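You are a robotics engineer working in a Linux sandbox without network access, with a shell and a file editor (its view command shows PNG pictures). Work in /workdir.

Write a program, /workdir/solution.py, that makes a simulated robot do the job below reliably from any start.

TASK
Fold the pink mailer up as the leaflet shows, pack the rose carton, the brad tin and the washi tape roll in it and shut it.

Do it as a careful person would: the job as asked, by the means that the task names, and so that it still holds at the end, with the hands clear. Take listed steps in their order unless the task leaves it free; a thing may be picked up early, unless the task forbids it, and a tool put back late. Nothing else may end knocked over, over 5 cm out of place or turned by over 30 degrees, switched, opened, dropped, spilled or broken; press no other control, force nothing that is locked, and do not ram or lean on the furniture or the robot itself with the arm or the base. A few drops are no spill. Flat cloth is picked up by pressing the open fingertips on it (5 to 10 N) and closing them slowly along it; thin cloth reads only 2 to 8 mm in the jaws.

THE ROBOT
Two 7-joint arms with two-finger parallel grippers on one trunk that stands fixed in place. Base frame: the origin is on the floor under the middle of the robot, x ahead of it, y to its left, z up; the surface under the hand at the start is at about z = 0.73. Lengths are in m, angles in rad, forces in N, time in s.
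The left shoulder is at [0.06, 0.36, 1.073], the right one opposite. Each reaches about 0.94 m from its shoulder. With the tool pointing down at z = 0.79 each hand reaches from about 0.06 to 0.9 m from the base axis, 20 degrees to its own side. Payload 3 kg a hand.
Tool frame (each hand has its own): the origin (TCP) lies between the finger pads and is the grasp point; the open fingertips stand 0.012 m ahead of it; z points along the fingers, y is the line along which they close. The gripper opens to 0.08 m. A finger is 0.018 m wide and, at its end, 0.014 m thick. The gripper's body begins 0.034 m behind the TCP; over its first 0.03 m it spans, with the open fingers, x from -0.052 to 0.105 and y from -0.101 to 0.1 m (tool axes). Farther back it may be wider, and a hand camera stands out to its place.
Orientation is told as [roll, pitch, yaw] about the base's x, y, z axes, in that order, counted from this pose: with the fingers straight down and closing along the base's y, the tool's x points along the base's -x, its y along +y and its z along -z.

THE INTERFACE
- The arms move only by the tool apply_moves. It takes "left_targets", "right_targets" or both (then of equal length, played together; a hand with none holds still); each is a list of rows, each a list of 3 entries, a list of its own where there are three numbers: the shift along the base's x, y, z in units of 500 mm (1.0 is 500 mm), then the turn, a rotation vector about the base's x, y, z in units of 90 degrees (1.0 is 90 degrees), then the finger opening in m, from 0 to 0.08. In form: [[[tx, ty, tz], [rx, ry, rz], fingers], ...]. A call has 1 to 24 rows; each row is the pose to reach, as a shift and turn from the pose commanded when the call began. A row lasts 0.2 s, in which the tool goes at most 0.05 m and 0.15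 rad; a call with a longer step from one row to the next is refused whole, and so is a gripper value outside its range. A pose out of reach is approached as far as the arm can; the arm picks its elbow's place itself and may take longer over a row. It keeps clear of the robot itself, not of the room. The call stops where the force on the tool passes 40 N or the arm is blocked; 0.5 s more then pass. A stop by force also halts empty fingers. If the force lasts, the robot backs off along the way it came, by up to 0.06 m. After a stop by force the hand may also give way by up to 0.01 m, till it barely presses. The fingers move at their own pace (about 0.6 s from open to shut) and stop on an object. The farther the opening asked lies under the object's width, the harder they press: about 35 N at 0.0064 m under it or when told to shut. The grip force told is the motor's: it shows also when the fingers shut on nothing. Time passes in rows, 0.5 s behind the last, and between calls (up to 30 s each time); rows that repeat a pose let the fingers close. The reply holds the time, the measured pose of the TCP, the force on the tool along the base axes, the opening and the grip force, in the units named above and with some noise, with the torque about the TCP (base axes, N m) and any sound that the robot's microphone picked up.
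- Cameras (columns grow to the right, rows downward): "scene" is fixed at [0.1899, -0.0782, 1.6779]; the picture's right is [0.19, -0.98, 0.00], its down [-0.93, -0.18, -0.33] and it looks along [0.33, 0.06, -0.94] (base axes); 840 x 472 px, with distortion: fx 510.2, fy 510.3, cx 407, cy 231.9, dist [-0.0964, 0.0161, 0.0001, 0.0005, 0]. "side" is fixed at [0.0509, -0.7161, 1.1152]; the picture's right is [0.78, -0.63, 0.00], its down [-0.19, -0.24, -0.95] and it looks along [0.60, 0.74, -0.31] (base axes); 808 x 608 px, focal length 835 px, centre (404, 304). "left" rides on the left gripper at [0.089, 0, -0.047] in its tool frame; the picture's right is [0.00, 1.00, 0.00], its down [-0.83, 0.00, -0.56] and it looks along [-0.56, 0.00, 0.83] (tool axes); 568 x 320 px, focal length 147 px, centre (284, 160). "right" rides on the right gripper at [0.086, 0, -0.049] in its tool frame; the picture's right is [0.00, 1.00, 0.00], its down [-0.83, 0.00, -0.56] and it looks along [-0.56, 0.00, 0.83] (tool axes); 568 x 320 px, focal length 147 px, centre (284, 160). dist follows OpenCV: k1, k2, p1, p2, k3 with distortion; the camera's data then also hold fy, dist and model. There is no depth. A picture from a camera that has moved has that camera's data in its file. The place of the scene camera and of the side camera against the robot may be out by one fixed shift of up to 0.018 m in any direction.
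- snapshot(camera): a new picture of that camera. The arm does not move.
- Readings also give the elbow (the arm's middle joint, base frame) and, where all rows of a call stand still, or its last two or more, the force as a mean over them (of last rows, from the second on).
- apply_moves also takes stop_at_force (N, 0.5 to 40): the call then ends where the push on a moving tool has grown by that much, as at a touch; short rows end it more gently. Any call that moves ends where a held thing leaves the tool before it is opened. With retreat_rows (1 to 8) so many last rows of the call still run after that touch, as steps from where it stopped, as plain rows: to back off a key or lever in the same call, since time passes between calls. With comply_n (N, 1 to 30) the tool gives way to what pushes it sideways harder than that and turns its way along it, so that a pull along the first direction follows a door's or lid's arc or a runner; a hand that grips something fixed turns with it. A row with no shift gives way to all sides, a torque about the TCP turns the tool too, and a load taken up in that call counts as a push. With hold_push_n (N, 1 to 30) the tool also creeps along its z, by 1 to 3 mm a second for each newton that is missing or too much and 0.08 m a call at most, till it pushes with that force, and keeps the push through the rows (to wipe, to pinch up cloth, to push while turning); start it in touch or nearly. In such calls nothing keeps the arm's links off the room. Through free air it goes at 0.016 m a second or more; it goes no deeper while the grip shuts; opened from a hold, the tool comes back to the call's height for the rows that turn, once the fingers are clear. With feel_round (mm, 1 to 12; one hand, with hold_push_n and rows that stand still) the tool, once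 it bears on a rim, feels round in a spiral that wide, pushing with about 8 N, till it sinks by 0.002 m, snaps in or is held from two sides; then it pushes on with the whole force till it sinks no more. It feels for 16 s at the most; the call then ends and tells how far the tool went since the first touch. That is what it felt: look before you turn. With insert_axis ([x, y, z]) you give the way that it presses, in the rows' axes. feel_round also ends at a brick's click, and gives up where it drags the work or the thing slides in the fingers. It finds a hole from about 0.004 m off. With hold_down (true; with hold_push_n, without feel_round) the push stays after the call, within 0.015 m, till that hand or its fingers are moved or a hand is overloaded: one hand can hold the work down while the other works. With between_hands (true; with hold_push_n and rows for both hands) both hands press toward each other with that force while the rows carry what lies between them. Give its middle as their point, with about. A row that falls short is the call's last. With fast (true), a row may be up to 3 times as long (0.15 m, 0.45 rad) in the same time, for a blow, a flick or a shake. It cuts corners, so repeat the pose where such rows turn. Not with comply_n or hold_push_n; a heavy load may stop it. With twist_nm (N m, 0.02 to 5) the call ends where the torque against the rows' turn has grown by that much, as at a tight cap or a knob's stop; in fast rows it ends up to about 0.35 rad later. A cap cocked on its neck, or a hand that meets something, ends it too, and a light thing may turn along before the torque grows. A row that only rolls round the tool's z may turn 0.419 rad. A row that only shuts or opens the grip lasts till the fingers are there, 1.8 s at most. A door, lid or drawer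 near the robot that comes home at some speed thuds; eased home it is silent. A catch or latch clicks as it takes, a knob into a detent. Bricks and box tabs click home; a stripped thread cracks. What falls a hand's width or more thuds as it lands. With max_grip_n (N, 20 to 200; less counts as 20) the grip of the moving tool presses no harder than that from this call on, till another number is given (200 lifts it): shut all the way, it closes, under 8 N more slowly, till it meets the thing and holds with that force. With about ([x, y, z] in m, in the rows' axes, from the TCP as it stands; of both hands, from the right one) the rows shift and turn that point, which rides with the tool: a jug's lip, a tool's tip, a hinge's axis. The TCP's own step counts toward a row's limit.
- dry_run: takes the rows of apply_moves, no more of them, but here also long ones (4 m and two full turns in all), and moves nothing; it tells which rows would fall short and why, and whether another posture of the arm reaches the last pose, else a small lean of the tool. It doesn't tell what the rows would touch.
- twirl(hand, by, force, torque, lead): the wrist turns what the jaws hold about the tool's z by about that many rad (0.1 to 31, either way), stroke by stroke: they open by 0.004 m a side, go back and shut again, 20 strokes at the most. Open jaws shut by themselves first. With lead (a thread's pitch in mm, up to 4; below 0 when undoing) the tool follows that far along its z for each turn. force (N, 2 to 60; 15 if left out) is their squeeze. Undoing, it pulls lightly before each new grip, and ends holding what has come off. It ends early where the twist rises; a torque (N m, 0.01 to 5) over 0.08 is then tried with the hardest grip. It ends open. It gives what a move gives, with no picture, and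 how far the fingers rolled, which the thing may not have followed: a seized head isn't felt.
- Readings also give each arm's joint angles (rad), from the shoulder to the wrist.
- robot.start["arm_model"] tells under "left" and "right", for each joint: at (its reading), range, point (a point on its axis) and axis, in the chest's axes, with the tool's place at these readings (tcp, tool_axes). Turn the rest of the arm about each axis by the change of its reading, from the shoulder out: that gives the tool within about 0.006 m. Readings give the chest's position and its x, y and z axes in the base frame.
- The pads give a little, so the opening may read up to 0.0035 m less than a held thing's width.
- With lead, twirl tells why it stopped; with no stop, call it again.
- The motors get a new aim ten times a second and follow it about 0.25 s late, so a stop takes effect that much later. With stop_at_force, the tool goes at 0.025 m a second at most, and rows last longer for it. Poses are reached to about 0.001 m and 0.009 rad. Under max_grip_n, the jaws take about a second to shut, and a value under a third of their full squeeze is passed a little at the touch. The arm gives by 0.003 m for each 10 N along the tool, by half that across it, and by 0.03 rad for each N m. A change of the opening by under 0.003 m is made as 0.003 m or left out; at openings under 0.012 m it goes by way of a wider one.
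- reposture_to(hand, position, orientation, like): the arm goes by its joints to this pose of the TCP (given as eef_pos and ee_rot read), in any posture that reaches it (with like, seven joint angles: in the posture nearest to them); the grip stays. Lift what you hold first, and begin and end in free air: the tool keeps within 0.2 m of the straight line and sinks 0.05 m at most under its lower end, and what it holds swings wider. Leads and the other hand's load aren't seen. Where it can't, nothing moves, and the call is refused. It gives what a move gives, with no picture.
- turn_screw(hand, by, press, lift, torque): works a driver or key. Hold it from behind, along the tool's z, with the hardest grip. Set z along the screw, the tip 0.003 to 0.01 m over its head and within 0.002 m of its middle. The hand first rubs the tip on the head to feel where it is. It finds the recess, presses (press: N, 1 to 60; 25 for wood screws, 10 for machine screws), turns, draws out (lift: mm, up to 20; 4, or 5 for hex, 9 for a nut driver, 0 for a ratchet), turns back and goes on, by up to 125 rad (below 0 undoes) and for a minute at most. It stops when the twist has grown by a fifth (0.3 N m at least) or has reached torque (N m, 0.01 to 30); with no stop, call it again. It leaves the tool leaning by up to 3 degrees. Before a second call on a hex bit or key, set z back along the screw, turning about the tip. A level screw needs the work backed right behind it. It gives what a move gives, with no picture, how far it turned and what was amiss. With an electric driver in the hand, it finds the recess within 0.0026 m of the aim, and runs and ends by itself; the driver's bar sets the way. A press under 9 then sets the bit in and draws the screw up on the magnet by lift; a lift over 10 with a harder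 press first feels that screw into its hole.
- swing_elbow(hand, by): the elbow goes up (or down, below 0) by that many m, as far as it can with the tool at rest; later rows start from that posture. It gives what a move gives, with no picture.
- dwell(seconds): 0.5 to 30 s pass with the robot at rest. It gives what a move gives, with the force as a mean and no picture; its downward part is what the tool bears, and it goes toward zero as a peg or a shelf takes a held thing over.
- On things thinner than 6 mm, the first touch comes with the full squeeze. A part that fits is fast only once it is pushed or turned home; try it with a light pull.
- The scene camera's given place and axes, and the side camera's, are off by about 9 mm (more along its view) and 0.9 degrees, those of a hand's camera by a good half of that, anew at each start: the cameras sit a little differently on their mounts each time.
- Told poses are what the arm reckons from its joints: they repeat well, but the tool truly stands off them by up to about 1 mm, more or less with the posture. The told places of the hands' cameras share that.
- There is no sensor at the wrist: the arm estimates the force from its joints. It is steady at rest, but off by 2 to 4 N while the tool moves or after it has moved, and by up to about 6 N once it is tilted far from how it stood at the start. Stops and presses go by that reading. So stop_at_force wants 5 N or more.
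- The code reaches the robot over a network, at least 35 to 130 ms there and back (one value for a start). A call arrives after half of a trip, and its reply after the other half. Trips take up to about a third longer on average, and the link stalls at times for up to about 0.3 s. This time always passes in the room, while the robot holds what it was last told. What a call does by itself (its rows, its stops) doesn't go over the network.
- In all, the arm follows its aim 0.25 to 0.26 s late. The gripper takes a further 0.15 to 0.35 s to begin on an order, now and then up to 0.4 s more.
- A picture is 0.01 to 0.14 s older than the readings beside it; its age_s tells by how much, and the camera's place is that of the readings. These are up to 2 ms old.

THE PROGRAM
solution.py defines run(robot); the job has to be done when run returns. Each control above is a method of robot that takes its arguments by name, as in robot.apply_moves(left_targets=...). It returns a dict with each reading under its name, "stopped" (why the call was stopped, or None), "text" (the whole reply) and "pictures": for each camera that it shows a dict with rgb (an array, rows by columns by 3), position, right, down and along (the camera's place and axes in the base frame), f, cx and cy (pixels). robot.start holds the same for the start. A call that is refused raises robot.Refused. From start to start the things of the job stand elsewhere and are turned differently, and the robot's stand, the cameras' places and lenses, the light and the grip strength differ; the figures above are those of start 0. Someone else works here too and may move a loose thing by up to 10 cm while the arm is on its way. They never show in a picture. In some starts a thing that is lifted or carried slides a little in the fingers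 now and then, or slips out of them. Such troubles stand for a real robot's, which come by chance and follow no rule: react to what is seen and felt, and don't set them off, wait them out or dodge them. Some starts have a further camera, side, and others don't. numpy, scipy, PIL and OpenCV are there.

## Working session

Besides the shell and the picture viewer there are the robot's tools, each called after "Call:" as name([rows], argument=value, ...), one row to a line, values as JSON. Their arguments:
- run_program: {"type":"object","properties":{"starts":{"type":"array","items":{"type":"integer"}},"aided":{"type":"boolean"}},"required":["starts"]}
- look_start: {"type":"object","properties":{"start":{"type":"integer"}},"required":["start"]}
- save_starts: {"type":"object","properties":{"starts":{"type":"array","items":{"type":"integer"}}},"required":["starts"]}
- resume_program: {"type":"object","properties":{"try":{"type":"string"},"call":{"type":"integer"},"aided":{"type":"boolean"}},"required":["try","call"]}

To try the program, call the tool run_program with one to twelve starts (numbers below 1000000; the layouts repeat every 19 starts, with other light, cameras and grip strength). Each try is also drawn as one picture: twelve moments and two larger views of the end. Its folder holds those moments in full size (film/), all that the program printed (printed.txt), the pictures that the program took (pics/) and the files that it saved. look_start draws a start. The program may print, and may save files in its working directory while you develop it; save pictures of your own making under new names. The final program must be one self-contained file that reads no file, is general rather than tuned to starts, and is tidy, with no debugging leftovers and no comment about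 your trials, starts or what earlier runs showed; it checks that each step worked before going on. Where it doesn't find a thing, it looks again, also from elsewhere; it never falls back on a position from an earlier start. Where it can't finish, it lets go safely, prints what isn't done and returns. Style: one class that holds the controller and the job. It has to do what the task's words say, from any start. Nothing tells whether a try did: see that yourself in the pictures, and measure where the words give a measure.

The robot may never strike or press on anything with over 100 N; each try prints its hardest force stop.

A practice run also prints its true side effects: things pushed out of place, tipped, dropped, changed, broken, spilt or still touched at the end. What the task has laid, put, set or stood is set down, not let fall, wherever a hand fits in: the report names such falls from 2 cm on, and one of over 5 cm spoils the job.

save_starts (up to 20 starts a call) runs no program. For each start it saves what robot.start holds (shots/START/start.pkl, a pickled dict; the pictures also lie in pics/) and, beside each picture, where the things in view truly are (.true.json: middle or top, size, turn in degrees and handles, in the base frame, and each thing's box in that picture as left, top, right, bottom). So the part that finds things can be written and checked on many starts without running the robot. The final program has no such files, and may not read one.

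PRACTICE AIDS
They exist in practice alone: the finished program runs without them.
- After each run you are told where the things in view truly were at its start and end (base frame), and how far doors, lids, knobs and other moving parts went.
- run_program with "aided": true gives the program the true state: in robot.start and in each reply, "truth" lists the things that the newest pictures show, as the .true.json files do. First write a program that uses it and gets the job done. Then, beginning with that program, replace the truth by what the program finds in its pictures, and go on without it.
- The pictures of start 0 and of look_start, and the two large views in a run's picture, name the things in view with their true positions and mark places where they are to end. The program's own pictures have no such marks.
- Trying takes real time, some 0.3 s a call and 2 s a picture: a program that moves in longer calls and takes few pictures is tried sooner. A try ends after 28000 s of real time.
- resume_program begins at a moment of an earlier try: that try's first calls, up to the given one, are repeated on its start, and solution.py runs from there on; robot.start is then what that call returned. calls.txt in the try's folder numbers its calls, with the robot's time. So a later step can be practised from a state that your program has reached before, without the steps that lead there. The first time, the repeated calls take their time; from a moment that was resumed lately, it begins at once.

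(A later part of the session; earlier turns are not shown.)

Call:
run_program(starts=[136,137,121,122,125,126,130,132,138,156,139,143], aided=true)

```text
start 136: the program ran to its end; ended at 896 s after 605 calls; force stops 1, the hardest at 40 N; side effects: none; picture: runs/073_start136/film.png
truly, at the start (base frame, m): pink mailer middle [0.376, -0.172, 0.731], turned -69.0 degrees; rose carton middle [0.463, 0.205, 0.746], turned 60.0 degrees; pink mailer inside top [0.379, -0.171, 0.733], turned -69.0 degrees; brad tin middle [0.536, 0.151, 0.746], turned 54.0 degrees; washi tape roll middle [0.608, 0.098, 0.746], turned 54.0 degrees; pink mailer right lid wing middle [0.553, -0.202, 0.731], turned to 0.0 degrees (shut 90.0, open 0.0); pink mailer right back ear middle [0.484, -0.241, 0.731], turned to 0.0 degrees (shut 90.0, open 0.0); pink mailer right inner wall middle [0.436, -0.33, 0.731], turned to -0.0 degrees (shut 90.0, open 0.0); pink mailer right wall top middle [0.426, -0.303, 0.731], turned to -0.0 degrees (shut 90.0, open 0.0); small project board middle [0.536, 0.151, 0.733], turned 54.0 degrees; pink mailer right outer wall middle [0.415, -0.275, 0.731], turned to -0.0 degrees (shut 90.0, open 0.0); pink mailer lid middle [0.52, -0.117, 0.731], turned to -0.0 degrees (shut 90.0, open 0.0); mailer leaflet middle [0.813, -0.111, 0.863], turned -91.0 degrees; pink mailer tuck flap middle [0.588, -0.092, 0.731], turned to -0.0 degrees (shut 90.0, open 0.0); pink mailer back wall middle [0.449, -0.145, 0.731], turned to -0.0 degrees (shut 90.0, open 0.0); pink mailer right front ear middle [0.341, -0.295, 0.731], turned to -0.0 degrees (shut 90.0, open 0.0)
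truly, at the end (base frame, m): pink mailer middle [0.471, -0.202, 0.732], turned -91.0 degrees; rose carton middle [0.495, -0.165, 0.744], turned 179.0 degrees; pink mailer inside top [0.475, -0.202, 0.733], turned -91.0 degrees; brad tin middle [0.496, -0.227, 0.743], turned 48.0 degrees; washi tape roll middle [0.457, -0.205, 0.743], turned 49.0 degrees; pink mailer right wall top middle [0.469, -0.282, 0.785], turned to 89.6 degrees (shut 90.0, open 0.0); pink mailer left wall top middle [0.473, -0.122, 0.784], turned to 94.9 degrees (shut 90.0, open 0.0); pink mailer left outer wall middle [0.473, -0.118, 0.758], turned to 89.5 degrees (shut 90.0, open 0.0); pink mailer right outer wall middle [0.469, -0.285, 0.758], turned to 89.5 degrees (shut 90.0, open 0.0); pink mailer left lid wing middle [0.474, -0.131, 0.763], turned to 92.9 degrees (shut 90.0, open 0.0); pink mailer right inner wall middle [0.469, -0.278, 0.759], turned to 89.6 degrees (shut 90.0, open 0.0); pink mailer left inner wall middle [0.473, -0.126, 0.758], turned to 84.3 degrees (shut 90.0, open 0.0); pink mailer left front ear middle [0.444, -0.121, 0.757], turned to 89.4 degrees (shut 90.0, open 0.0); pink mailer right lid wing middle [0.47, -0.27, 0.764], turned to 103.3 degrees (shut 90.0, open 0.0); pink mailer right front ear middle [0.44, -0.281, 0.757], turned to 89.4 degrees (shut 90.0, open 0.0); pink mailer right back ear middle [0.498, -0.283, 0.756], turned to 89.4 degrees (shut 90.0, open 0.0)
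truly, parts that move: pink mailer right lid wing turns from 90 (shut) to 0 (open) degrees: 0 at the start, -0.2 to 172 on the way, 103.3 at the end; pink mailer right back ear turns from 90 (shut) to 0 (open) degrees: 0 at the start, -13 to 116.7 on the way, 89.4 at the end; pink mailer right inner wall turns from 90 (shut) to 0 (open) degrees: -0 at the start, -0 to 109.1 on the way, 89.6 at the end; pink mailer right wall top turns from 90 (shut) to 0 (open) degrees: -0 at the start, -0 to 99 on the way, 89.6 at the end; pink mailer right outer wall turns from 90 (shut) to 0 (open) degrees: -0 at the start, -0 to 90.7 on the way, 89.5 at the end; pink mailer lid turns from 90 (shut) to 0 (open) degrees: -0 at the start, -66.2 to 91.5 on the way, 91.5 at the end; pink mailer tuck flap turns from 90 (shut) to 0 (open) degrees: -0 at the start, -0 to 111 on the way, 88 at the end; pink mailer back wall turns from 90 (shut) to 0 (open) degrees: -0 at the start, -0 to 150.1 on the way, 91.1 at the end
The mailer is folded, packed and shut.

start 137: the program ran to its end; ended at 812 s after 520 calls; force stops 1, the hardest at 40 N; side effects: none; picture: runs/073_start137/film.png
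truly, at the start (base frame, m): pink mailer middle [0.571, -0.229, 0.731], turned 133.0 degrees; rose carton middle [0.667, 0.041, 0.746], turned 173.0 degrees; pink mailer inside top [0.568, -0.231, 0.733], turned 133.0 degrees; brad tin middle [0.687, 0.129, 0.746], turned 167.0 degrees; washi tape roll middle [0.706, 0.217, 0.746], turned 167.0 degrees; pink mailer back wall middle [0.514, -0.282, 0.731], turned to -0.0 degrees (shut 90.0, open 0.0); pink mailer front wall middle [0.628, -0.175, 0.731], turned to 0.0 degrees (shut 90.0, open 0.0); pink mailer left outer wall middle [0.647, -0.309, 0.731], turned to -0.0 degrees (shut 90.0, open 0.0); pink mailer left back ear middle [0.586, -0.356, 0.731], turned to 0.0 degrees (shut 90.0, open 0.0); pink mailer left front ear middle [0.697, -0.251, 0.731], turned to -0.0 degrees (shut 90.0, open 0.0); pink mailer left wall top middle [0.667, -0.33, 0.731], turned to -0.0 degrees (shut 90.0, open 0.0); pink mailer right outer wall middle [0.496, -0.149, 0.731], turned to -0.0 degrees (shut 90.0, open 0.0); pink mailer right back ear middle [0.445, -0.207, 0.731], turned to 0.0 degrees (shut 90.0, open 0.0); pink mailer right front ear middle [0.557, -0.102, 0.731], turned to -0.0 degrees (shut 90.0, open 0.0); pink mailer left inner wall middle [0.687, -0.352, 0.731], turned to -0.0 degrees (shut 90.0, open 0.0); pink mailer lid middle [0.459, -0.335, 0.731], turned to -0.0 degrees (shut 90.0, open 0.0)
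truly, at the end (base frame, m): pink mailer middle [0.482, -0.232, 0.732], turned -93.0 degrees; rose carton middle [0.503, -0.194, 0.744], turned 178.0 degrees; pink mailer inside top [0.486, -0.232, 0.733], turned -93.0 degrees; brad tin middle [0.504, -0.256, 0.743], turned 162.0 degrees; washi tape roll middle [0.465, -0.236, 0.743], turned 164.0 degrees; pink mailer right wall top middle [0.479, -0.312, 0.785], turned to 89.6 degrees (shut 90.0, open 0.0); pink mailer left wall top middle [0.486, -0.152, 0.784], turned to 94.9 degrees (shut 90.0, open 0.0); pink mailer right outer wall middle [0.478, -0.315, 0.758], turned to 89.5 degrees (shut 90.0, open 0.0); pink mailer left outer wall middle [0.486, -0.148, 0.758], turned to 89.5 degrees (shut 90.0, open 0.0); pink mailer left lid wing middle [0.486, -0.161, 0.763], turned to 92.4 degrees (shut 90.0, open 0.0); pink mailer right inner wall middle [0.479, -0.308, 0.759], turned to 89.6 degrees (shut 90.0, open 0.0); pink mailer right lid wing middle [0.48, -0.299, 0.764], turned to 103.3 degrees (shut 90.0, open 0.0); pink mailer left front ear middle [0.457, -0.15, 0.757], turned to 89.4 degrees (shut 90.0, open 0.0); pink mailer left inner wall middle [0.486, -0.155, 0.758], turned to 84.3 degrees (shut 90.0, open 0.0); pink mailer right back ear middle [0.507, -0.313, 0.756], turned to 89.4 degrees (shut 90.0, open 0.0); pink mailer right front ear middle [0.449, -0.31, 0.757], turned to 89.4 degrees (shut 90.0, open 0.0)
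truly, parts that move: pink mailer back wall turns from 90 (shut) to 0 (open) degrees: -0 at the start, -0 to 149.2 on the way, 91.1 at the end; pink mailer front wall turns from 90 (shut) to 0 (open) degrees: 0 at the start, 0 to 145 on the way, 89.3 at the end; pink mailer left outer wall turns from 90 (shut) to 0 (open) degrees: -0 at the start, -0 to 90.4 on the way, 89.5 at the end; pink mailer left back ear turns from 90 (shut) to 0 (open) degrees: 0 at the start, -27.4 to 111.6 on the way, 89.4 at the end; pink mailer left front ear turns from 90 (shut) to 0 (open) degrees: -0 at the start, -21.8 to 112.3 on the way, 89.4 at the end; pink mailer left wall top turns from 90 (shut) to 0 (open) degrees: -0 at the start, -0 to 99.2 on the way, 94.9 at the end; pink mailer right outer wall turns from 90 (shut) to 0 (open) degrees: -0 at the start, -0 to 90.8 on the way, 89.5 at the end; pink mailer right back ear turns from 90 (shut) to 0 (open) degrees: 0 at the start, -11.6 to 114.7 on the way, 89.4 at the end
The mailer is folded, packed and shut.

start 121: the program ran to its end; ended at 800 s after 545 calls; force stops 1, the hardest at 40 N; side effects: none; picture: runs/073_start121/film.png
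truly, at the start (base frame, m): pink mailer middle [0.542, -0.197, 0.731], turned -74.0 degrees; rose carton middle [0.576, 0.264, 0.746], turned 51.0 degrees; pink mailer inside top [0.545, -0.196, 0.733], turned -74.0 degrees; brad tin middle [0.64, 0.201, 0.746], turned 45.0 degrees; washi tape roll middle [0.704, 0.137, 0.746], turned 45.0 degrees; small project board middle [0.64, 0.201, 0.733], turned 45.0 degrees; pink mailer back wall middle [0.617, -0.175, 0.731], turned to -0.0 degrees (shut 90.0, open 0.0); pink mailer front wall middle [0.467, -0.219, 0.731], turned to 0.0 degrees (shut 90.0, open 0.0); pink mailer left outer wall middle [0.511, -0.091, 0.731], turned to -0.0 degrees (shut 90.0, open 0.0); pink mailer left back ear middle [0.587, -0.078, 0.731], turned to 0.0 degrees (shut 90.0, open 0.0); pink mailer right outer wall middle [0.572, -0.303, 0.731], turned to -0.0 degrees (shut 90.0, open 0.0); pink mailer right back ear middle [0.644, -0.274, 0.731], turned to 0.0 degrees (shut 90.0, open 0.0); pink mailer left front ear middle [0.44, -0.12, 0.731], turned to -0.0 degrees (shut 90.0, open 0.0); pink mailer left wall top middle [0.503, -0.063, 0.731], turned to -0.0 degrees (shut 90.0, open 0.0); pink mailer lid middle [0.69, -0.154, 0.731], turned to -0.0 degrees (shut 90.0, open 0.0); pink mailer right front ear middle [0.496, -0.317, 0.731], turned to -0.0 degrees (shut 90.0, open 0.0)
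truly, at the end (base frame, m): pink mailer middle [0.473, -0.108, 0.732], turned -89.0 degrees; rose carton middle [0.493, -0.07, 0.744], turned -179.0 degrees; pink mailer inside top [0.477, -0.108, 0.733], turned -89.0 degrees; brad tin middle [0.499, -0.131, 0.743], turned 44.0 degrees; washi tape roll middle [0.456, -0.114, 0.743], turned 45.0 degrees; pink mailer left wall top middle [0.471, -0.027, 0.784], turned to 94.9 degrees (shut 90.0, open 0.0); pink mailer right wall top middle [0.474, -0.188, 0.785], turned to 89.3 degrees (shut 90.0, open 0.0); pink mailer left outer wall middle [0.471, -0.024, 0.758], turned to 89.5 degrees (shut 90.0, open 0.0); pink mailer right outer wall middle [0.474, -0.191, 0.758], turned to 89.5 degrees (shut 90.0, open 0.0); pink mailer left lid wing middle [0.472, -0.036, 0.763], turned to 91.2 degrees (shut 90.0, open 0.0); pink mailer left inner wall middle [0.471, -0.031, 0.758], turned to 84.3 degrees (shut 90.0, open 0.0); pink mailer left front ear middle [0.442, -0.028, 0.757], turned to 89.4 degrees (shut 90.0, open 0.0); pink mailer right inner wall middle [0.474, -0.184, 0.759], turned to 89.9 degrees (shut 90.0, open 0.0); pink mailer right front ear middle [0.444, -0.188, 0.757], turned to 89.4 degrees (shut 90.0, open 0.0); pink mailer right lid wing middle [0.474, -0.175, 0.764], turned to 103.2 degrees (shut 90.0, open 0.0); pink mailer left back ear middle [0.5, -0.027, 0.756], turned to 89.4 degrees (shut 90.0, open 0.0)
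truly, parts that move: pink mailer back wall turns from 90 (shut) to 0 (open) degrees: -0 at the start, -0.1 to 150 on the way, 91.1 at the end; pink mailer front wall turns from 90 (shut) to 0 (open) degrees: 0 at the start, 0 to 146.2 on the way, 89.3 at the end; pink mailer left outer wall turns from 90 (shut) to 0 (open) degrees: -0 at the start, -0 to 90.5 on the way, 89.5 at the end; pink mailer left back ear turns from 90 (shut) to 0 (open) degrees: 0 at the start, -29.2 to 114.2 on the way, 89.4 at the end; pink mailer right outer wall turns from 90 (shut) to 0 (open) degrees: -0 at the start, -0 to 90.7 on the way, 89.5 at the end; pink mailer right back ear turns from 90 (shut) to 0 (open) degrees: 0 at the start, -13 to 112.3 on the way, 89.4 at the end; pink mailer left front ear turns from 90 (shut) to 0 (open) degrees: -0 at the start, -25.3 to 115.1 on the way, 89.4 at the end; pink mailer left wall top turns from 90 (shut) to 0 (open) degrees: -0 at the start, -0 to 99.3 on the way, 94.9 at the end
The mailer is folded, packed and shut.

start 122: the program ran to its end; ended at 795 s after 537 calls; force stops 0; side effects: none; picture: runs/073_start122/film.png
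truly, at the start (base frame, m): pink mailer middle [0.42, -0.229, 0.731], turned -39.0 degrees; rose carton middle [0.389, 0.141, 0.746], turned 92.0 degrees; pink mailer inside top [0.422, -0.226, 0.733], turned -39.0 degrees; brad tin middle [0.479, 0.134, 0.746], turned 86.0 degrees; washi tape roll middle [0.568, 0.127, 0.746], turned 86.0 degrees; small project board middle [0.479, 0.134, 0.733], turned 86.0 degrees; pink mailer right outer wall middle [0.506, -0.298, 0.731], turned to -0.0 degrees (shut 90.0, open 0.0); pink mailer right front ear middle [0.452, -0.353, 0.731], turned to -0.0 degrees (shut 90.0, open 0.0); pink mailer right wall top middle [0.529, -0.317, 0.731], turned to -0.0 degrees (shut 90.0, open 0.0); pink mailer front wall middle [0.371, -0.29, 0.731], turned to 0.0 degrees (shut 90.0, open 0.0); pink mailer right inner wall middle [0.551, -0.335, 0.731], turned to -0.0 degrees (shut 90.0, open 0.0); pink mailer right back ear middle [0.548, -0.234, 0.731], turned to 0.0 degrees (shut 90.0, open 0.0); pink mailer back wall middle [0.469, -0.169, 0.731], turned to -0.0 degrees (shut 90.0, open 0.0); pink mailer right lid wing middle [0.588, -0.166, 0.731], turned to 0.0 degrees (shut 90.0, open 0.0); pink mailer left front ear middle [0.292, -0.225, 0.731], turned to -0.0 degrees (shut 90.0, open 0.0); pink mailer left outer wall middle [0.334, -0.16, 0.731], turned to -0.0 degrees (shut 90.0, open 0.0)
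truly, at the end (base frame, m): pink mailer middle [0.467, -0.163, 0.732], turned -92.0 degrees; rose carton middle [0.49, -0.126, 0.744], turned 178.0 degrees; pink mailer inside top [0.471, -0.163, 0.733], turned -92.0 degrees; brad tin middle [0.488, -0.189, 0.743], turned 81.0 degrees; washi tape roll middle [0.45, -0.167, 0.743], turned 81.0 degrees; pink mailer left wall top middle [0.47, -0.083, 0.784], turned to 94.9 degrees (shut 90.0, open 0.0); pink mailer right wall top middle [0.464, -0.243, 0.785], turned to 89.6 degrees (shut 90.0, open 0.0); pink mailer left outer wall middle [0.47, -0.079, 0.758], turned to 89.5 degrees (shut 90.0, open 0.0); pink mailer left lid wing middle [0.47, -0.092, 0.763], turned to 92.0 degrees (shut 90.0, open 0.0); pink mailer right outer wall middle [0.463, -0.246, 0.758], turned to 89.5 degrees (shut 90.0, open 0.0); pink mailer left inner wall middle [0.47, -0.086, 0.758], turned to 84.3 degrees (shut 90.0, open 0.0); pink mailer left front ear middle [0.44, -0.082, 0.757], turned to 89.4 degrees (shut 90.0, open 0.0); pink mailer right inner wall middle [0.464, -0.239, 0.759], turned to 89.6 degrees (shut 90.0, open 0.0); pink mailer right lid wing middle [0.465, -0.23, 0.764], turned to 103.3 degrees (shut 90.0, open 0.0); pink mailer left back ear middle [0.498, -0.084, 0.756], turned to 89.4 degrees (shut 90.0, open 0.0); pink mailer right back ear middle [0.492, -0.244, 0.756], turned to 89.4 degrees (shut 90.0, open 0.0)
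truly, parts that move: pink mailer right outer wall turns from 90 (shut) to 0 (open) degrees: -0 at the start, -0 to 90.6 on the way, 89.5 at the end; pink mailer right front ear turns from 90 (shut) to 0 (open) degrees: -0 at the start, -24.2 to 114.9 on the way, 89.4 at the end; pink mailer right wall top turns from 90 (shut) to 0 (open) degrees: -0 at the start, -0 to 99.1 on the way, 89.6 at the end; pink mailer front wall turns from 90 (shut) to 0 (open) degrees: 0 at the start, 0 to 145.8 on the way, 89.3 at the end; pink mailer right inner wall turns from 90 (shut) to 0 (open) degrees: -0 at the start, -0 to 105.2 on the way, 89.6 at the end; pink mailer right back ear turns from 90 (shut) to 0 (open) degrees: 0 at the start, -11.6 to 116 on the way, 89.4 at the end; pink mailer back wall turns from 90 (shut) to 0 (open) degrees: -0 at the start, -0.1 to 149.2 on the way, 91.2 at the end; pink mailer right lid wing turns from 90 (shut) to 0 (open) degrees: 0 at the start, -0.3 to 172 on the way, 103.3 at the end
The mailer is folded, packed and shut.

start 125: the program ran to its end; ended at 898 s after 581 calls; force stops 0; side effects: none; picture: runs/073_start125/film.png
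truly, at the start (base frame, m): pink mailer middle [0.486, -0.184, 0.731], turned 154.0 degrees; rose carton middle [0.538, 0.083, 0.746], turned -136.0 degrees; pink mailer inside top [0.484, -0.188, 0.733], turned 154.0 degrees; brad tin middle [0.483, 0.155, 0.746], turned -142.0 degrees; washi tape roll middle [0.428, 0.226, 0.746], turned -142.0 degrees; pink mailer back wall middle [0.452, -0.255, 0.731], turned to -0.0 degrees (shut 90.0, open 0.0); pink mailer lid middle [0.419, -0.323, 0.731], turned to -0.0 degrees (shut 90.0, open 0.0); pink mailer left back ear middle [0.545, -0.297, 0.731], turned to 0.0 degrees (shut 90.0, open 0.0); pink mailer right back ear middle [0.361, -0.209, 0.731], turned to 0.0 degrees (shut 90.0, open 0.0); pink mailer left lid wing middle [0.501, -0.363, 0.731], turned to 0.0 degrees (shut 90.0, open 0.0); pink mailer right lid wing middle [0.337, -0.285, 0.731], turned to 0.0 degrees (shut 90.0, open 0.0); pink mailer left outer wall middle [0.585, -0.232, 0.731], turned to -0.0 degrees (shut 90.0, open 0.0); pink mailer right outer wall middle [0.387, -0.137, 0.731], turned to -0.0 degrees (shut 90.0, open 0.0); pink mailer front wall middle [0.52, -0.114, 0.731], turned to 0.0 degrees (shut 90.0, open 0.0); pink mailer left wall top middle [0.612, -0.245, 0.731], turned to -0.0 degrees (shut 90.0, open 0.0); pink mailer tuck flap middle [0.388, -0.389, 0.731], turned to -0.0 degrees (shut 90.0, open 0.0)
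truly, at the end (base frame, m): pink mailer middle [0.469, -0.205, 0.731], turned -91.0 degrees; rose carton middle [0.49, -0.168, 0.743], turned 179.0 degrees; pink mailer inside top [0.473, -0.205, 0.733], turned -91.0 degrees; brad tin middle [0.492, -0.23, 0.743], turned -154.0 degrees; washi tape roll middle [0.452, -0.21, 0.743], turned -153.0 degrees; pink mailer left wall top middle [0.47, -0.125, 0.784], turned to 94.7 degrees (shut 90.0, open 0.0); pink mailer right wall top middle [0.468, -0.286, 0.785], turned to 89.8 degrees (shut 90.0, open 0.0); pink mailer left outer wall middle [0.47, -0.122, 0.758], turned to 89.5 degrees (shut 90.0, open 0.0); pink mailer right outer wall middle [0.468, -0.289, 0.758], turned to 89.5 degrees (shut 90.0, open 0.0); pink mailer left lid wing middle [0.471, -0.134, 0.763], turned to 92.6 degrees (shut 90.0, open 0.0); pink mailer left inner wall middle [0.47, -0.129, 0.758], turned to 84.5 degrees (shut 90.0, open 0.0); pink mailer left front ear middle [0.441, -0.125, 0.757], turned to 89.4 degrees (shut 90.0, open 0.0); pink mailer right inner wall middle [0.468, -0.282, 0.759], turned to 89.4 degrees (shut 90.0, open 0.0); pink mailer right lid wing middle [0.469, -0.273, 0.764], turned to 103.3 degrees (shut 90.0, open 0.0); pink mailer right front ear middle [0.438, -0.285, 0.757], turned to 89.4 degrees (shut 90.0, open 0.0); pink mailer left back ear middle [0.499, -0.126, 0.756], turned to 89.4 degrees (shut 90.0, open 0.0)
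truly, parts that move: pink mailer back wall turns from 90 (shut) to 0 (open) degrees: -0 at the start, -0 to 149.8 on the way, 91.2 at the end; pink mailer lid turns from 90 (shut) to 0 (open) degrees: -0 at the start, -66.3 to 91.5 on the way, 91.5 at the end; pink mailer left back ear turns from 90 (shut) to 0 (open) degrees: 0 at the start, -28.6 to 114.1 on the way, 89.4 at the end; pink mailer right back ear turns from 90 (shut) to 0 (open) degrees: 0 at the start, -13.1 to 113.4 on the way, 89.4 at the end; pink mailer left lid wing turns from 90 (shut) to 0 (open) degrees: 0 at the start, -2 to 172 on the way, 92.6 at the end; pink mailer right lid wing turns from 90 (shut) to 0 (open) degrees: 0 at the start, -0.3 to 172 on the way, 103.3 at the end; pink mailer left outer wall turns from 90 (shut) to 0 (open) degrees: -0 at the start, -1.4 to 90.5 on the way, 89.5 at the end; pink mailer right outer wall turns from 90 (shut) to 0 (open) degrees: -0 at the start, -0 to 90.6 on the way, 89.5 at the end
The mailer is folded, packed and shut.

start 126: the program ran to its end; ended at 991 s after 654 calls; force stops 3, the hardest at 40 N; side effects: none; picture: runs/073_start126/film.png
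truly, at the start (base frame, m): pink mailer middle [0.421, -0.175, 0.731], turned -114.0 degrees; rose carton middle [0.578, 0.179, 0.746], turned -94.0 degrees; pink mailer inside top [0.425, -0.177, 0.733], turned -114.0 degrees; brad tin middle [0.489, 0.194, 0.746], turned -100.0 degrees; washi tape roll middle [0.401, 0.209, 0.746], turned -100.0 degrees; pink mailer back wall middle [0.493, -0.207, 0.731], turned to -0.0 degrees (shut 90.0, open 0.0); pink mailer left back ear middle [0.532, -0.112, 0.731], turned to 0.0 degrees (shut 90.0, open 0.0); pink mailer lid middle [0.563, -0.237, 0.731], turned to -0.0 degrees (shut 90.0, open 0.0); pink mailer left lid wing middle [0.6, -0.154, 0.731], turned to 0.0 degrees (shut 90.0, open 0.0); pink mailer left outer wall middle [0.465, -0.074, 0.731], turned to -0.0 degrees (shut 90.0, open 0.0); pink mailer right back ear middle [0.45, -0.3, 0.731], turned to 0.0 degrees (shut 90.0, open 0.0); pink mailer left wall top middle [0.477, -0.047, 0.731], turned to -0.0 degrees (shut 90.0, open 0.0); pink mailer right lid wing middle [0.527, -0.321, 0.731], turned to 0.0 degrees (shut 90.0, open 0.0); pink mailer tuck flap middle [0.629, -0.266, 0.731], turned to -0.0 degrees (shut 90.0, open 0.0); pink mailer right outer wall middle [0.377, -0.276, 0.731], turned to -0.0 degrees (shut 90.0, open 0.0); pink mailer left inner wall middle [0.489, -0.02, 0.731], turned to -0.0 degrees (shut 90.0, open 0.0)
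truly, at the end (base frame, m): pink mailer middle [0.464, -0.122, 0.732], turned -93.0 degrees; rose carton middle [0.485, -0.084, 0.744], turned -2.0 degrees; pink mailer inside top [0.468, -0.122, 0.733], turned -93.0 degrees; brad tin middle [0.487, -0.148, 0.743], turned -105.0 degrees; washi tape roll middle [0.448, -0.127, 0.743], turned -103.0 degrees; pink mailer left wall top middle [0.468, -0.042, 0.784], turned to 94.9 degrees (shut 90.0, open 0.0); pink mailer right wall top middle [0.459, -0.202, 0.785], turned to 89.7 degrees (shut 90.0, open 0.0); pink mailer left outer wall middle [0.468, -0.038, 0.758], turned to 89.5 degrees (shut 90.0, open 0.0); pink mailer right outer wall middle [0.459, -0.205, 0.758], turned to 89.5 degrees (shut 90.0, open 0.0); pink mailer left lid wing middle [0.469, -0.051, 0.764], turned to 92.3 degrees (shut 90.0, open 0.0); pink mailer left front ear middle [0.439, -0.04, 0.757], turned to 89.4 degrees (shut 90.0, open 0.0); pink mailer left inner wall middle [0.468, -0.045, 0.758], turned to 84.3 degrees (shut 90.0, open 0.0); pink mailer right inner wall middle [0.46, -0.198, 0.759], turned to 89.5 degrees (shut 90.0, open 0.0); pink mailer right lid wing middle [0.461, -0.189, 0.764], turned to 103.3 degrees (shut 90.0, open 0.0); pink mailer right back ear middle [0.488, -0.203, 0.756], turned to 89.4 degrees (shut 90.0, open 0.0); pink mailer right front ear middle [0.43, -0.2, 0.757], turned to 89.4 degrees (shut 90.0, open 0.0)
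truly, parts that move: pink mailer back wall turns from 90 (shut) to 0 (open) degrees: -0 at the start, -0 to 149.7 on the way, 90.5 at the end; pink mailer left back ear turns from 90 (shut) to 0 (open) degrees: 0 at the start, -28.6 to 115.7 on the way, 89.4 at the end; pink mailer lid turns from 90 (shut) to 0 (open) degrees: -0 at the start, -66.5 to 121.6 on the way, 91.5 at the end; pink mailer left lid wing turns from 90 (shut) to 0 (open) degrees: 0 at the start, -1.9 to 172 on the way, 92.3 at the end; pink mailer left outer wall turns from 90 (shut) to 0 (open) degrees: -0 at the start, -0 to 90.5 on the way, 89.5 at the end; pink mailer right back ear turns from 90 (shut) to 0 (open) degrees: 0 at the start, -13.7 to 114.7 on the way, 89.4 at the end; pink mailer left wall top turns from 90 (shut) to 0 (open) degrees: -0 at the start, -0 to 98.1 on the way, 94.9 at the end; pink mailer right lid wing turns from 90 (shut) to 0 (open) degrees: 0 at the start, 0 to 172 on the way, 103.3 at the end
The mailer is folded, packed and shut.

start 130: the program ran to its end; ended at 815 s after 532 calls; force stops 0; side effects: none; picture: runs/073_start130/film.png
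truly, at the start (base frame, m): pink mailer middle [0.371, -0.011, 0.731], turned -91.0 degrees; rose carton middle [0.585, 0.293, 0.746], turned -90.0 degrees; pink mailer inside top [0.375, -0.012, 0.733], turned -91.0 degrees; brad tin middle [0.495, 0.302, 0.746], turned -96.0 degrees; washi tape roll middle [0.406, 0.311, 0.746], turned -96.0 degrees; small project board middle [0.495, 0.302, 0.733], turned -96.0 degrees; mailer leaflet middle [0.797, 0.062, 0.863], turned -85.0 degrees; pink mailer tuck flap middle [0.598, -0.015, 0.731], turned to -0.0 degrees (shut 90.0, open 0.0); pink mailer left inner wall middle [0.374, 0.157, 0.731], turned to -0.0 degrees (shut 90.0, open 0.0); pink mailer lid middle [0.525, -0.014, 0.731], turned to -0.0 degrees (shut 90.0, open 0.0); pink mailer right lid wing middle [0.525, -0.105, 0.731], turned to 0.0 degrees (shut 90.0, open 0.0); pink mailer left lid wing middle [0.528, 0.077, 0.731], turned to 0.0 degrees (shut 90.0, open 0.0); pink mailer left wall top middle [0.373, 0.128, 0.731], turned to -0.0 degrees (shut 90.0, open 0.0); pink mailer left back ear middle [0.449, 0.089, 0.731], turned to 0.0 degrees (shut 90.0, open 0.0); pink mailer left outer wall middle [0.373, 0.098, 0.731], turned to -0.0 degrees (shut 90.0, open 0.0); pink mailer back wall middle [0.449, -0.013, 0.731], turned to -0.0 degrees (shut 90.0, open 0.0)
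truly, at the end (base frame, m): pink mailer middle [0.469, -0.062, 0.732], turned -89.0 degrees; rose carton middle [0.489, -0.024, 0.744], turned 1.0 degrees; pink mailer inside top [0.473, -0.061, 0.733], turned -89.0 degrees; brad tin middle [0.494, -0.086, 0.743], turned -98.0 degrees; washi tape roll middle [0.453, -0.067, 0.743], turned -96.0 degrees; pink mailer left wall top middle [0.468, 0.019, 0.784], turned to 94.9 degrees (shut 90.0, open 0.0); pink mailer right wall top middle [0.471, -0.142, 0.785], turned to 89.8 degrees (shut 90.0, open 0.0); pink mailer left outer wall middle [0.468, 0.022, 0.758], turned to 89.5 degrees (shut 90.0, open 0.0); pink mailer right outer wall middle [0.471, -0.145, 0.758], turned to 89.5 degrees (shut 90.0, open 0.0); pink mailer left lid wing middle [0.469, 0.009, 0.763], turned to 93.5 degrees (shut 90.0, open 0.0); pink mailer left inner wall middle [0.468, 0.015, 0.758], turned to 84.3 degrees (shut 90.0, open 0.0); pink mailer left front ear middle [0.439, 0.018, 0.757], turned to 89.4 degrees (shut 90.0, open 0.0); pink mailer right inner wall middle [0.471, -0.138, 0.759], turned to 89.4 degrees (shut 90.0, open 0.0); pink mailer right lid wing middle [0.471, -0.129, 0.764], turned to 103.3 degrees (shut 90.0, open 0.0); pink mailer right front ear middle [0.441, -0.142, 0.757], turned to 89.4 degrees (shut 90.0, open 0.0); pink mailer left back ear middle [0.497, 0.019, 0.756], turned to 89.4 degrees (shut 90.0, open 0.0)
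truly, parts that move: pink mailer tuck flap turns from 90 (shut) to 0 (open) degrees: -0 at the start, -0.2 to 116.7 on the way, 88 at the end; pink mailer left inner wall turns from 90 (shut) to 0 (open) degrees: -0 at the start, -0 to 99.1 on the way, 84.3 at the end; pink mailer lid turns from 90 (shut) to 0 (open) degrees: -0 at the start, -64.8 to 91.5 on the way, 91.5 at the end; pink mailer right lid wing turns from 90 (shut) to 0 (open) degrees: 0 at the start, -0.1 to 172 on the way, 103.3 at the end; pink mailer left lid wing turns from 90 (shut) to 0 (open) degrees: 0 at the start, -1.7 to 172 on the way, 93.5 at the end; pink mailer left wall top turns from 90 (shut) to 0 (open) degrees: -0 at the start, -0 to 99.3 on the way, 94.9 at the end; pink mailer left back ear turns from 90 (shut) to 0 (open) degrees: 0 at the start, -26.6 to 114.7 on the way, 89.4 at the end; pink mailer left outer wall turns from 90 (shut) to 0 (open) degrees: -0 at the start, -0 to 90.5 on the way, 89.5 at the end
The mailer is folded, packed and shut.

start 132: the program ran to its end; ended at 777 s after 539 calls; force stops 0; side effects: none; picture: runs/073_start132/film.png
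truly, at the start (base frame, m): pink mailer middle [0.526, -0.192, 0.731], turned -74.0 degrees; rose carton middle [0.469, 0.194, 0.746], turned 71.0 degrees; pink mailer inside top [0.53, -0.191, 0.733], turned -74.0 degrees; brad tin middle [0.551, 0.156, 0.746], turned 65.0 degrees; washi tape roll middle [0.632, 0.118, 0.746], turned 65.0 degrees; small project board middle [0.551, 0.156, 0.733], turned 65.0 degrees; pink mailer right outer wall middle [0.556, -0.298, 0.731], turned to -0.0 degrees (shut 90.0, open 0.0); pink mailer left inner wall middle [0.479, -0.03, 0.731], turned to -0.0 degrees (shut 90.0, open 0.0); pink mailer right wall top middle [0.565, -0.326, 0.731], turned to -0.0 degrees (shut 90.0, open 0.0); pink mailer right back ear middle [0.628, -0.269, 0.731], turned to 0.0 degrees (shut 90.0, open 0.0); pink mailer right front ear middle [0.481, -0.311, 0.731], turned to -0.0 degrees (shut 90.0, open 0.0); pink mailer back wall middle [0.601, -0.17, 0.731], turned to -0.0 degrees (shut 90.0, open 0.0); pink mailer right inner wall middle [0.573, -0.354, 0.731], turned to -0.0 degrees (shut 90.0, open 0.0); pink mailer front wall middle [0.451, -0.213, 0.731], turned to 0.0 degrees (shut 90.0, open 0.0); pink mailer left wall top middle [0.487, -0.057, 0.731], turned to -0.0 degrees (shut 90.0, open 0.0); pink mailer right lid wing middle [0.7, -0.236, 0.731], turned to 0.0 degrees (shut 90.0, open 0.0)
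truly, at the end (base frame, m): pink mailer middle [0.466, -0.187, 0.732], turned -94.0 degrees; rose carton middle [0.489, -0.151, 0.744], turned 176.0 degrees; pink mailer inside top [0.47, -0.187, 0.733], turned -94.0 degrees; brad tin middle [0.489, -0.213, 0.743], turned 58.0 degrees; washi tape roll middle [0.451, -0.191, 0.743], turned 67.0 degrees; pink mailer right wall top middle [0.46, -0.267, 0.785], turned to 89.5 degrees (shut 90.0, open 0.0); pink mailer left wall top middle [0.472, -0.107, 0.784], turned to 94.9 degrees (shut 90.0, open 0.0); pink mailer right outer wall middle [0.46, -0.27, 0.758], turned to 89.5 degrees (shut 90.0, open 0.0); pink mailer left outer wall middle [0.473, -0.104, 0.758], turned to 89.5 degrees (shut 90.0, open 0.0); pink mailer left lid wing middle [0.473, -0.116, 0.764], turned to 91.2 degrees (shut 90.0, open 0.0); pink mailer left front ear middle [0.443, -0.105, 0.757], turned to 89.4 degrees (shut 90.0, open 0.0); pink mailer right inner wall middle [0.461, -0.263, 0.759], turned to 89.7 degrees (shut 90.0, open 0.0); pink mailer right lid wing middle [0.462, -0.254, 0.764], turned to 103.3 degrees (shut 90.0, open 0.0); pink mailer left inner wall middle [0.472, -0.111, 0.758], turned to 84.3 degrees (shut 90.0, open 0.0); pink mailer right back ear middle [0.489, -0.269, 0.756], turned to 89.4 degrees (shut 90.0, open 0.0); pink mailer right front ear middle [0.431, -0.265, 0.757], turned to 89.4 degrees (shut 90.0, open 0.0)
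truly, parts that move: pink mailer right outer wall turns from 90 (shut) to 0 (open) degrees: -0 at the start, -0 to 90.6 on the way, 89.5 at the end; pink mailer left inner wall turns from 90 (shut) to 0 (open) degrees: -0 at the start, -0 to 108.7 on the way, 84.3 at the end; pink mailer right wall top turns from 90 (shut) to 0 (open) degrees: -0 at the start, -0 to 98.7 on the way, 89.5 at the end; pink mailer right back ear turns from 90 (shut) to 0 (open) degrees: 0 at the start, -12.2 to 115.1 on the way, 89.4 at the end; pink mailer right front ear turns from 90 (shut) to 0 (open) degrees: -0 at the start, -25.4 to 115.7 on the way, 89.4 at the end; pink mailer back wall turns from 90 (shut) to 0 (open) degrees: -0 at the start, -0 to 149.9 on the way, 90.6 at the end; pink mailer right inner wall turns from 90 (shut) to 0 (open) degrees: -0 at the start, -0 to 108.1 on the way, 89.7 at the end; pink mailer front wall turns from 90 (shut) to 0 (open) degrees: 0 at the start, 0 to 146.2 on the way, 89.6 at the end
The mailer is folded, packed and shut.

start 138: the program ran to its end; ended at 853 s after 570 calls; force stops 0; side effects: none; picture: runs/073_start138/film.png
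truly, at the start (base frame, m): pink mailer middle [0.463, -0.127, 0.731], turned -36.0 degrees; rose carton middle [0.619, 0.23, 0.746], turned -84.0 degrees; pink mailer inside top [0.465, -0.124, 0.733], turned -36.0 degrees; brad tin middle [0.529, 0.231, 0.746], turned -90.0 degrees; washi tape roll middle [0.439, 0.231, 0.746], turned -90.0 degrees; small project board middle [0.529, 0.231, 0.733], turned -90.0 degrees; pink mailer right inner wall middle [0.599, -0.227, 0.731], turned to -0.0 degrees (shut 90.0, open 0.0); pink mailer right wall top middle [0.576, -0.209, 0.731], turned to -0.0 degrees (shut 90.0, open 0.0); pink mailer right outer wall middle [0.552, -0.192, 0.731], turned to -0.0 degrees (shut 90.0, open 0.0); pink mailer right back ear middle [0.591, -0.125, 0.731], turned to 0.0 degrees (shut 90.0, open 0.0); pink mailer right front ear middle [0.5, -0.249, 0.731], turned to -0.0 degrees (shut 90.0, open 0.0); mailer leaflet middle [0.886, -0.086, 0.863], turned -90.0 degrees; pink mailer right lid wing middle [0.628, -0.055, 0.731], turned to 0.0 degrees (shut 90.0, open 0.0); pink mailer left lid wing middle [0.481, 0.052, 0.731], turned to 0.0 degrees (shut 90.0, open 0.0); pink mailer back wall middle [0.509, -0.064, 0.731], turned to -0.0 degrees (shut 90.0, open 0.0); pink mailer front wall middle [0.417, -0.19, 0.731], turned to 0.0 degrees (shut 90.0, open 0.0)
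truly, at the end (base frame, m): pink mailer middle [0.464, -0.06, 0.732], turned -89.0 degrees; rose carton middle [0.482, -0.022, 0.744], turned 2.0 degrees; pink mailer inside top [0.468, -0.06, 0.733], turned -89.0 degrees; brad tin middle [0.487, -0.084, 0.743], turned -92.0 degrees; washi tape roll middle [0.447, -0.064, 0.743], turned -92.0 degrees; pink mailer left wall top middle [0.463, 0.02, 0.784], turned to 94.9 degrees (shut 90.0, open 0.0); pink mailer right wall top middle [0.465, -0.14, 0.785], turned to 89.8 degrees (shut 90.0, open 0.0); pink mailer left outer wall middle [0.463, 0.024, 0.758], turned to 89.5 degrees (shut 90.0, open 0.0); pink mailer right outer wall middle [0.466, -0.143, 0.758], turned to 89.5 degrees (shut 90.0, open 0.0); pink mailer left lid wing middle [0.464, 0.011, 0.763], turned to 93.2 degrees (shut 90.0, open 0.0); pink mailer left inner wall middle [0.463, 0.017, 0.758], turned to 84.3 degrees (shut 90.0, open 0.0); pink mailer right inner wall middle [0.465, -0.136, 0.759], turned to 89.4 degrees (shut 90.0, open 0.0); pink mailer right lid wing middle [0.466, -0.127, 0.764], turned to 103.3 degrees (shut 90.0, open 0.0); pink mailer left back ear middle [0.492, 0.021, 0.756], turned to 89.4 degrees (shut 90.0, open 0.0); pink mailer left front ear middle [0.433, 0.02, 0.757], turned to 89.4 degrees (shut 90.0, open 0.0); pink mailer right front ear middle [0.436, -0.14, 0.757], turned to 89.4 degrees (shut 90.0, open 0.0)
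truly, parts that move: pink mailer right inner wall turns from 90 (shut) to 0 (open) degrees: -0 at the start, -0 to 104.2 on the way, 89.4 at the end; pink mailer right wall top turns from 90 (shut) to 0 (open) degrees: -0 at the start, -0 to 98.8 on the way, 89.8 at the end; pink mailer right outer wall turns from 90 (shut) to 0 (open) degrees: -0 at the start, -0.1 to 90.8 on the way, 89.5 at the end; pink mailer right back ear turns from 90 (shut) to 0 (open) degrees: 0 at the start, -11.6 to 114.9 on the way, 89.4 at the end; pink mailer right front ear turns from 90 (shut) to 0 (open) degrees: -0 at the start, -24.4 to 117.3 on the way, 89.4 at the end; pink mailer right lid wing turns from 90 (shut) to 0 (open) degrees: 0 at the start, -0.1 to 172 on the way, 103.3 at the end; pink mailer left lid wing turns from 90 (shut) to 0 (open) degrees: 0 at the start, -1.4 to 172 on the way, 93.2 at the end; pink mailer back wall turns from 90 (shut) to 0 (open) degrees: -0 at the start, -0.1 to 149.3 on the way, 91.2 at the end
The mailer is folded, packed and shut.

start 156: the program ran to its end; ended at 816 s after 564 calls; force stops 3, the hardest at 40 N; side effects: none; picture: runs/073_start156/film.png
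truly, at the start (base frame, m): pink mailer middle [0.571, -0.228, 0.731], turned 133.0 degrees; rose carton middle [0.667, 0.041, 0.746], turned 173.0 degrees; pink mailer inside top [0.569, -0.231, 0.733], turned 133.0 degrees; brad tin middle [0.687, 0.129, 0.746], turned 167.0 degrees; washi tape roll middle [0.706, 0.217, 0.746], turned 167.0 degrees; pink mailer right back ear middle [0.446, -0.207, 0.731], turned to 0.0 degrees (shut 90.0, open 0.0); pink mailer back wall middle [0.515, -0.282, 0.731], turned to -0.0 degrees (shut 90.0, open 0.0); pink mailer right outer wall middle [0.496, -0.148, 0.731], turned to -0.0 degrees (shut 90.0, open 0.0); pink mailer right wall top middle [0.476, -0.127, 0.731], turned to -0.0 degrees (shut 90.0, open 0.0); small project board middle [0.687, 0.129, 0.733], turned 167.0 degrees; pink mailer right lid wing middle [0.396, -0.269, 0.731], turned to 0.0 degrees (shut 90.0, open 0.0); pink mailer lid middle [0.459, -0.334, 0.731], turned to -0.0 degrees (shut 90.0, open 0.0); pink mailer right inner wall middle [0.456, -0.106, 0.731], turned to 0.0 degrees (shut 90.0, open 0.0); pink mailer right front ear middle [0.557, -0.101, 0.731], turned to -0.0 degrees (shut 90.0, open 0.0); pink mailer front wall middle [0.628, -0.175, 0.731], turned to 0.0 degrees (shut 90.0, open 0.0); pink mailer left back ear middle [0.586, -0.355, 0.731], turned to 0.0 degrees (shut 90.0, open 0.0)
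truly, at the end (base frame, m): pink mailer middle [0.483, -0.225, 0.732], turned -93.0 degrees; rose carton middle [0.504, -0.188, 0.744], turned 177.0 degrees; pink mailer inside top [0.487, -0.225, 0.733], turned -93.0 degrees; brad tin middle [0.507, -0.25, 0.743], turned 162.0 degrees; washi tape roll middle [0.467, -0.23, 0.743], turned 163.0 degrees; pink mailer right wall top middle [0.479, -0.305, 0.785], turned to 89.7 degrees (shut 90.0, open 0.0); pink mailer left wall top middle [0.488, -0.145, 0.784], turned to 94.9 degrees (shut 90.0, open 0.0); pink mailer right outer wall middle [0.479, -0.308, 0.758], turned to 89.5 degrees (shut 90.0, open 0.0); pink mailer left outer wall middle [0.488, -0.141, 0.758], turned to 89.5 degrees (shut 90.0, open 0.0); pink mailer left lid wing middle [0.488, -0.153, 0.764], turned to 90.0 degrees (shut 90.0, open 0.0); pink mailer right inner wall middle [0.48, -0.301, 0.759], turned to 89.5 degrees (shut 90.0, open 0.0); pink mailer right lid wing middle [0.481, -0.293, 0.764], turned to 103.3 degrees (shut 90.0, open 0.0); pink mailer left front ear middle [0.458, -0.143, 0.757], turned to 89.4 degrees (shut 90.0, open 0.0); pink mailer left inner wall middle [0.487, -0.149, 0.758], turned to 84.3 degrees (shut 90.0, open 0.0); pink mailer right back ear middle [0.508, -0.306, 0.756], turned to 89.4 degrees (shut 90.0, open 0.0); pink mailer right front ear middle [0.45, -0.303, 0.757], turned to 89.4 degrees (shut 90.0, open 0.0)
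truly, parts that move: pink mailer right back ear turns from 90 (shut) to 0 (open) degrees: 0 at the start, -10.9 to 114.8 on the way, 89.4 at the end; pink mailer back wall turns from 90 (shut) to 0 (open) degrees: -0 at the start, -0 to 149 on the way, 90.4 at the end; pink mailer right outer wall turns from 90 (shut) to 0 (open) degrees: -0 at the start, -0 to 90.8 on the way, 89.5 at the end; pink mailer right wall top turns from 90 (shut) to 0 (open) degrees: -0 at the start, -0 to 98.8 on the way, 89.7 at the end; pink mailer right lid wing turns from 90 (shut) to 0 (open) degrees: 0 at the start, -0.7 to 172 on the way, 103.3 at the end; pink mailer lid turns from 90 (shut) to 0 (open) degrees: -0 at the start, -64.5 to 91.5 on the way, 91.5 at the end; pink mailer right inner wall turns from 90 (shut) to 0 (open) degrees: 0 at the start, 0 to 101.9 on the way, 89.5 at the end; pink mailer right front ear turns from 90 (shut) to 0 (open) degrees: -0 at the start, -1.1 to 116 on the way, 89.4 at the end
The mailer is folded, packed and shut.

start 139: the program ran to its end; ended at 784 s after 536 calls; force stops 0; side effects: none; picture: runs/073_start139/film.png
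truly, at the start (base frame, m): pink mailer middle [0.463, -0.129, 0.731], turned -77.0 degrees; rose carton middle [0.435, 0.184, 0.746], turned 128.0 degrees; pink mailer inside top [0.467, -0.128, 0.733], turned -77.0 degrees; brad tin middle [0.511, 0.231, 0.746], turned 122.0 degrees; washi tape roll middle [0.588, 0.279, 0.746], turned 122.0 degrees; pink mailer right back ear middle [0.561, -0.211, 0.731], turned to 0.0 degrees (shut 90.0, open 0.0); pink mailer right lid wing middle [0.635, -0.182, 0.731], turned to 0.0 degrees (shut 90.0, open 0.0); pink mailer back wall middle [0.539, -0.111, 0.731], turned to -0.0 degrees (shut 90.0, open 0.0); pink mailer lid middle [0.614, -0.094, 0.731], turned to -0.0 degrees (shut 90.0, open 0.0); pink mailer right outer wall middle [0.488, -0.236, 0.731], turned to -0.0 degrees (shut 90.0, open 0.0); pink mailer right wall top middle [0.495, -0.265, 0.731], turned to -0.0 degrees (shut 90.0, open 0.0); small project board middle [0.511, 0.231, 0.733], turned 122.0 degrees; pink mailer tuck flap middle [0.684, -0.077, 0.731], turned to -0.0 degrees (shut 90.0, open 0.0); pink mailer right inner wall middle [0.502, -0.293, 0.731], turned to -0.0 degrees (shut 90.0, open 0.0); pink mailer left lid wing middle [0.594, -0.005, 0.731], turned to 0.0 degrees (shut 90.0, open 0.0); pink mailer left back ear middle [0.515, -0.012, 0.731], turned to 0.0 degrees (shut 90.0, open 0.0)
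truly, at the end (base frame, m): pink mailer middle [0.47, -0.114, 0.732], turned -92.0 degrees; rose carton middle [0.49, -0.075, 0.744], turned 179.0 degrees; pink mailer inside top [0.474, -0.114, 0.733], turned -92.0 degrees; brad tin middle [0.494, -0.139, 0.743], turned 119.0 degrees; washi tape roll middle [0.453, -0.118, 0.743], turned 120.0 degrees; pink mailer right wall top middle [0.467, -0.194, 0.785], turned to 89.4 degrees (shut 90.0, open 0.0); pink mailer left wall top middle [0.474, -0.034, 0.784], turned to 94.9 degrees (shut 90.0, open 0.0); pink mailer right outer wall middle [0.467, -0.198, 0.758], turned to 89.5 degrees (shut 90.0, open 0.0); pink mailer left outer wall middle [0.474, -0.031, 0.758], turned to 89.5 degrees (shut 90.0, open 0.0); pink mailer right lid wing middle [0.469, -0.182, 0.764], turned to 103.3 degrees (shut 90.0, open 0.0); pink mailer right inner wall middle [0.467, -0.19, 0.759], turned to 89.8 degrees (shut 90.0, open 0.0); pink mailer left lid wing middle [0.474, -0.043, 0.764], turned to 91.6 degrees (shut 90.0, open 0.0); pink mailer right front ear middle [0.438, -0.193, 0.757], turned to 89.4 degrees (shut 90.0, open 0.0); pink mailer left front ear middle [0.444, -0.033, 0.757], turned to 89.4 degrees (shut 90.0, open 0.0); pink mailer right back ear middle [0.496, -0.195, 0.756], turned to 89.4 degrees (shut 90.0, open 0.0); pink mailer left inner wall middle [0.473, -0.038, 0.758], turned to 84.3 degrees (shut 90.0, open 0.0)
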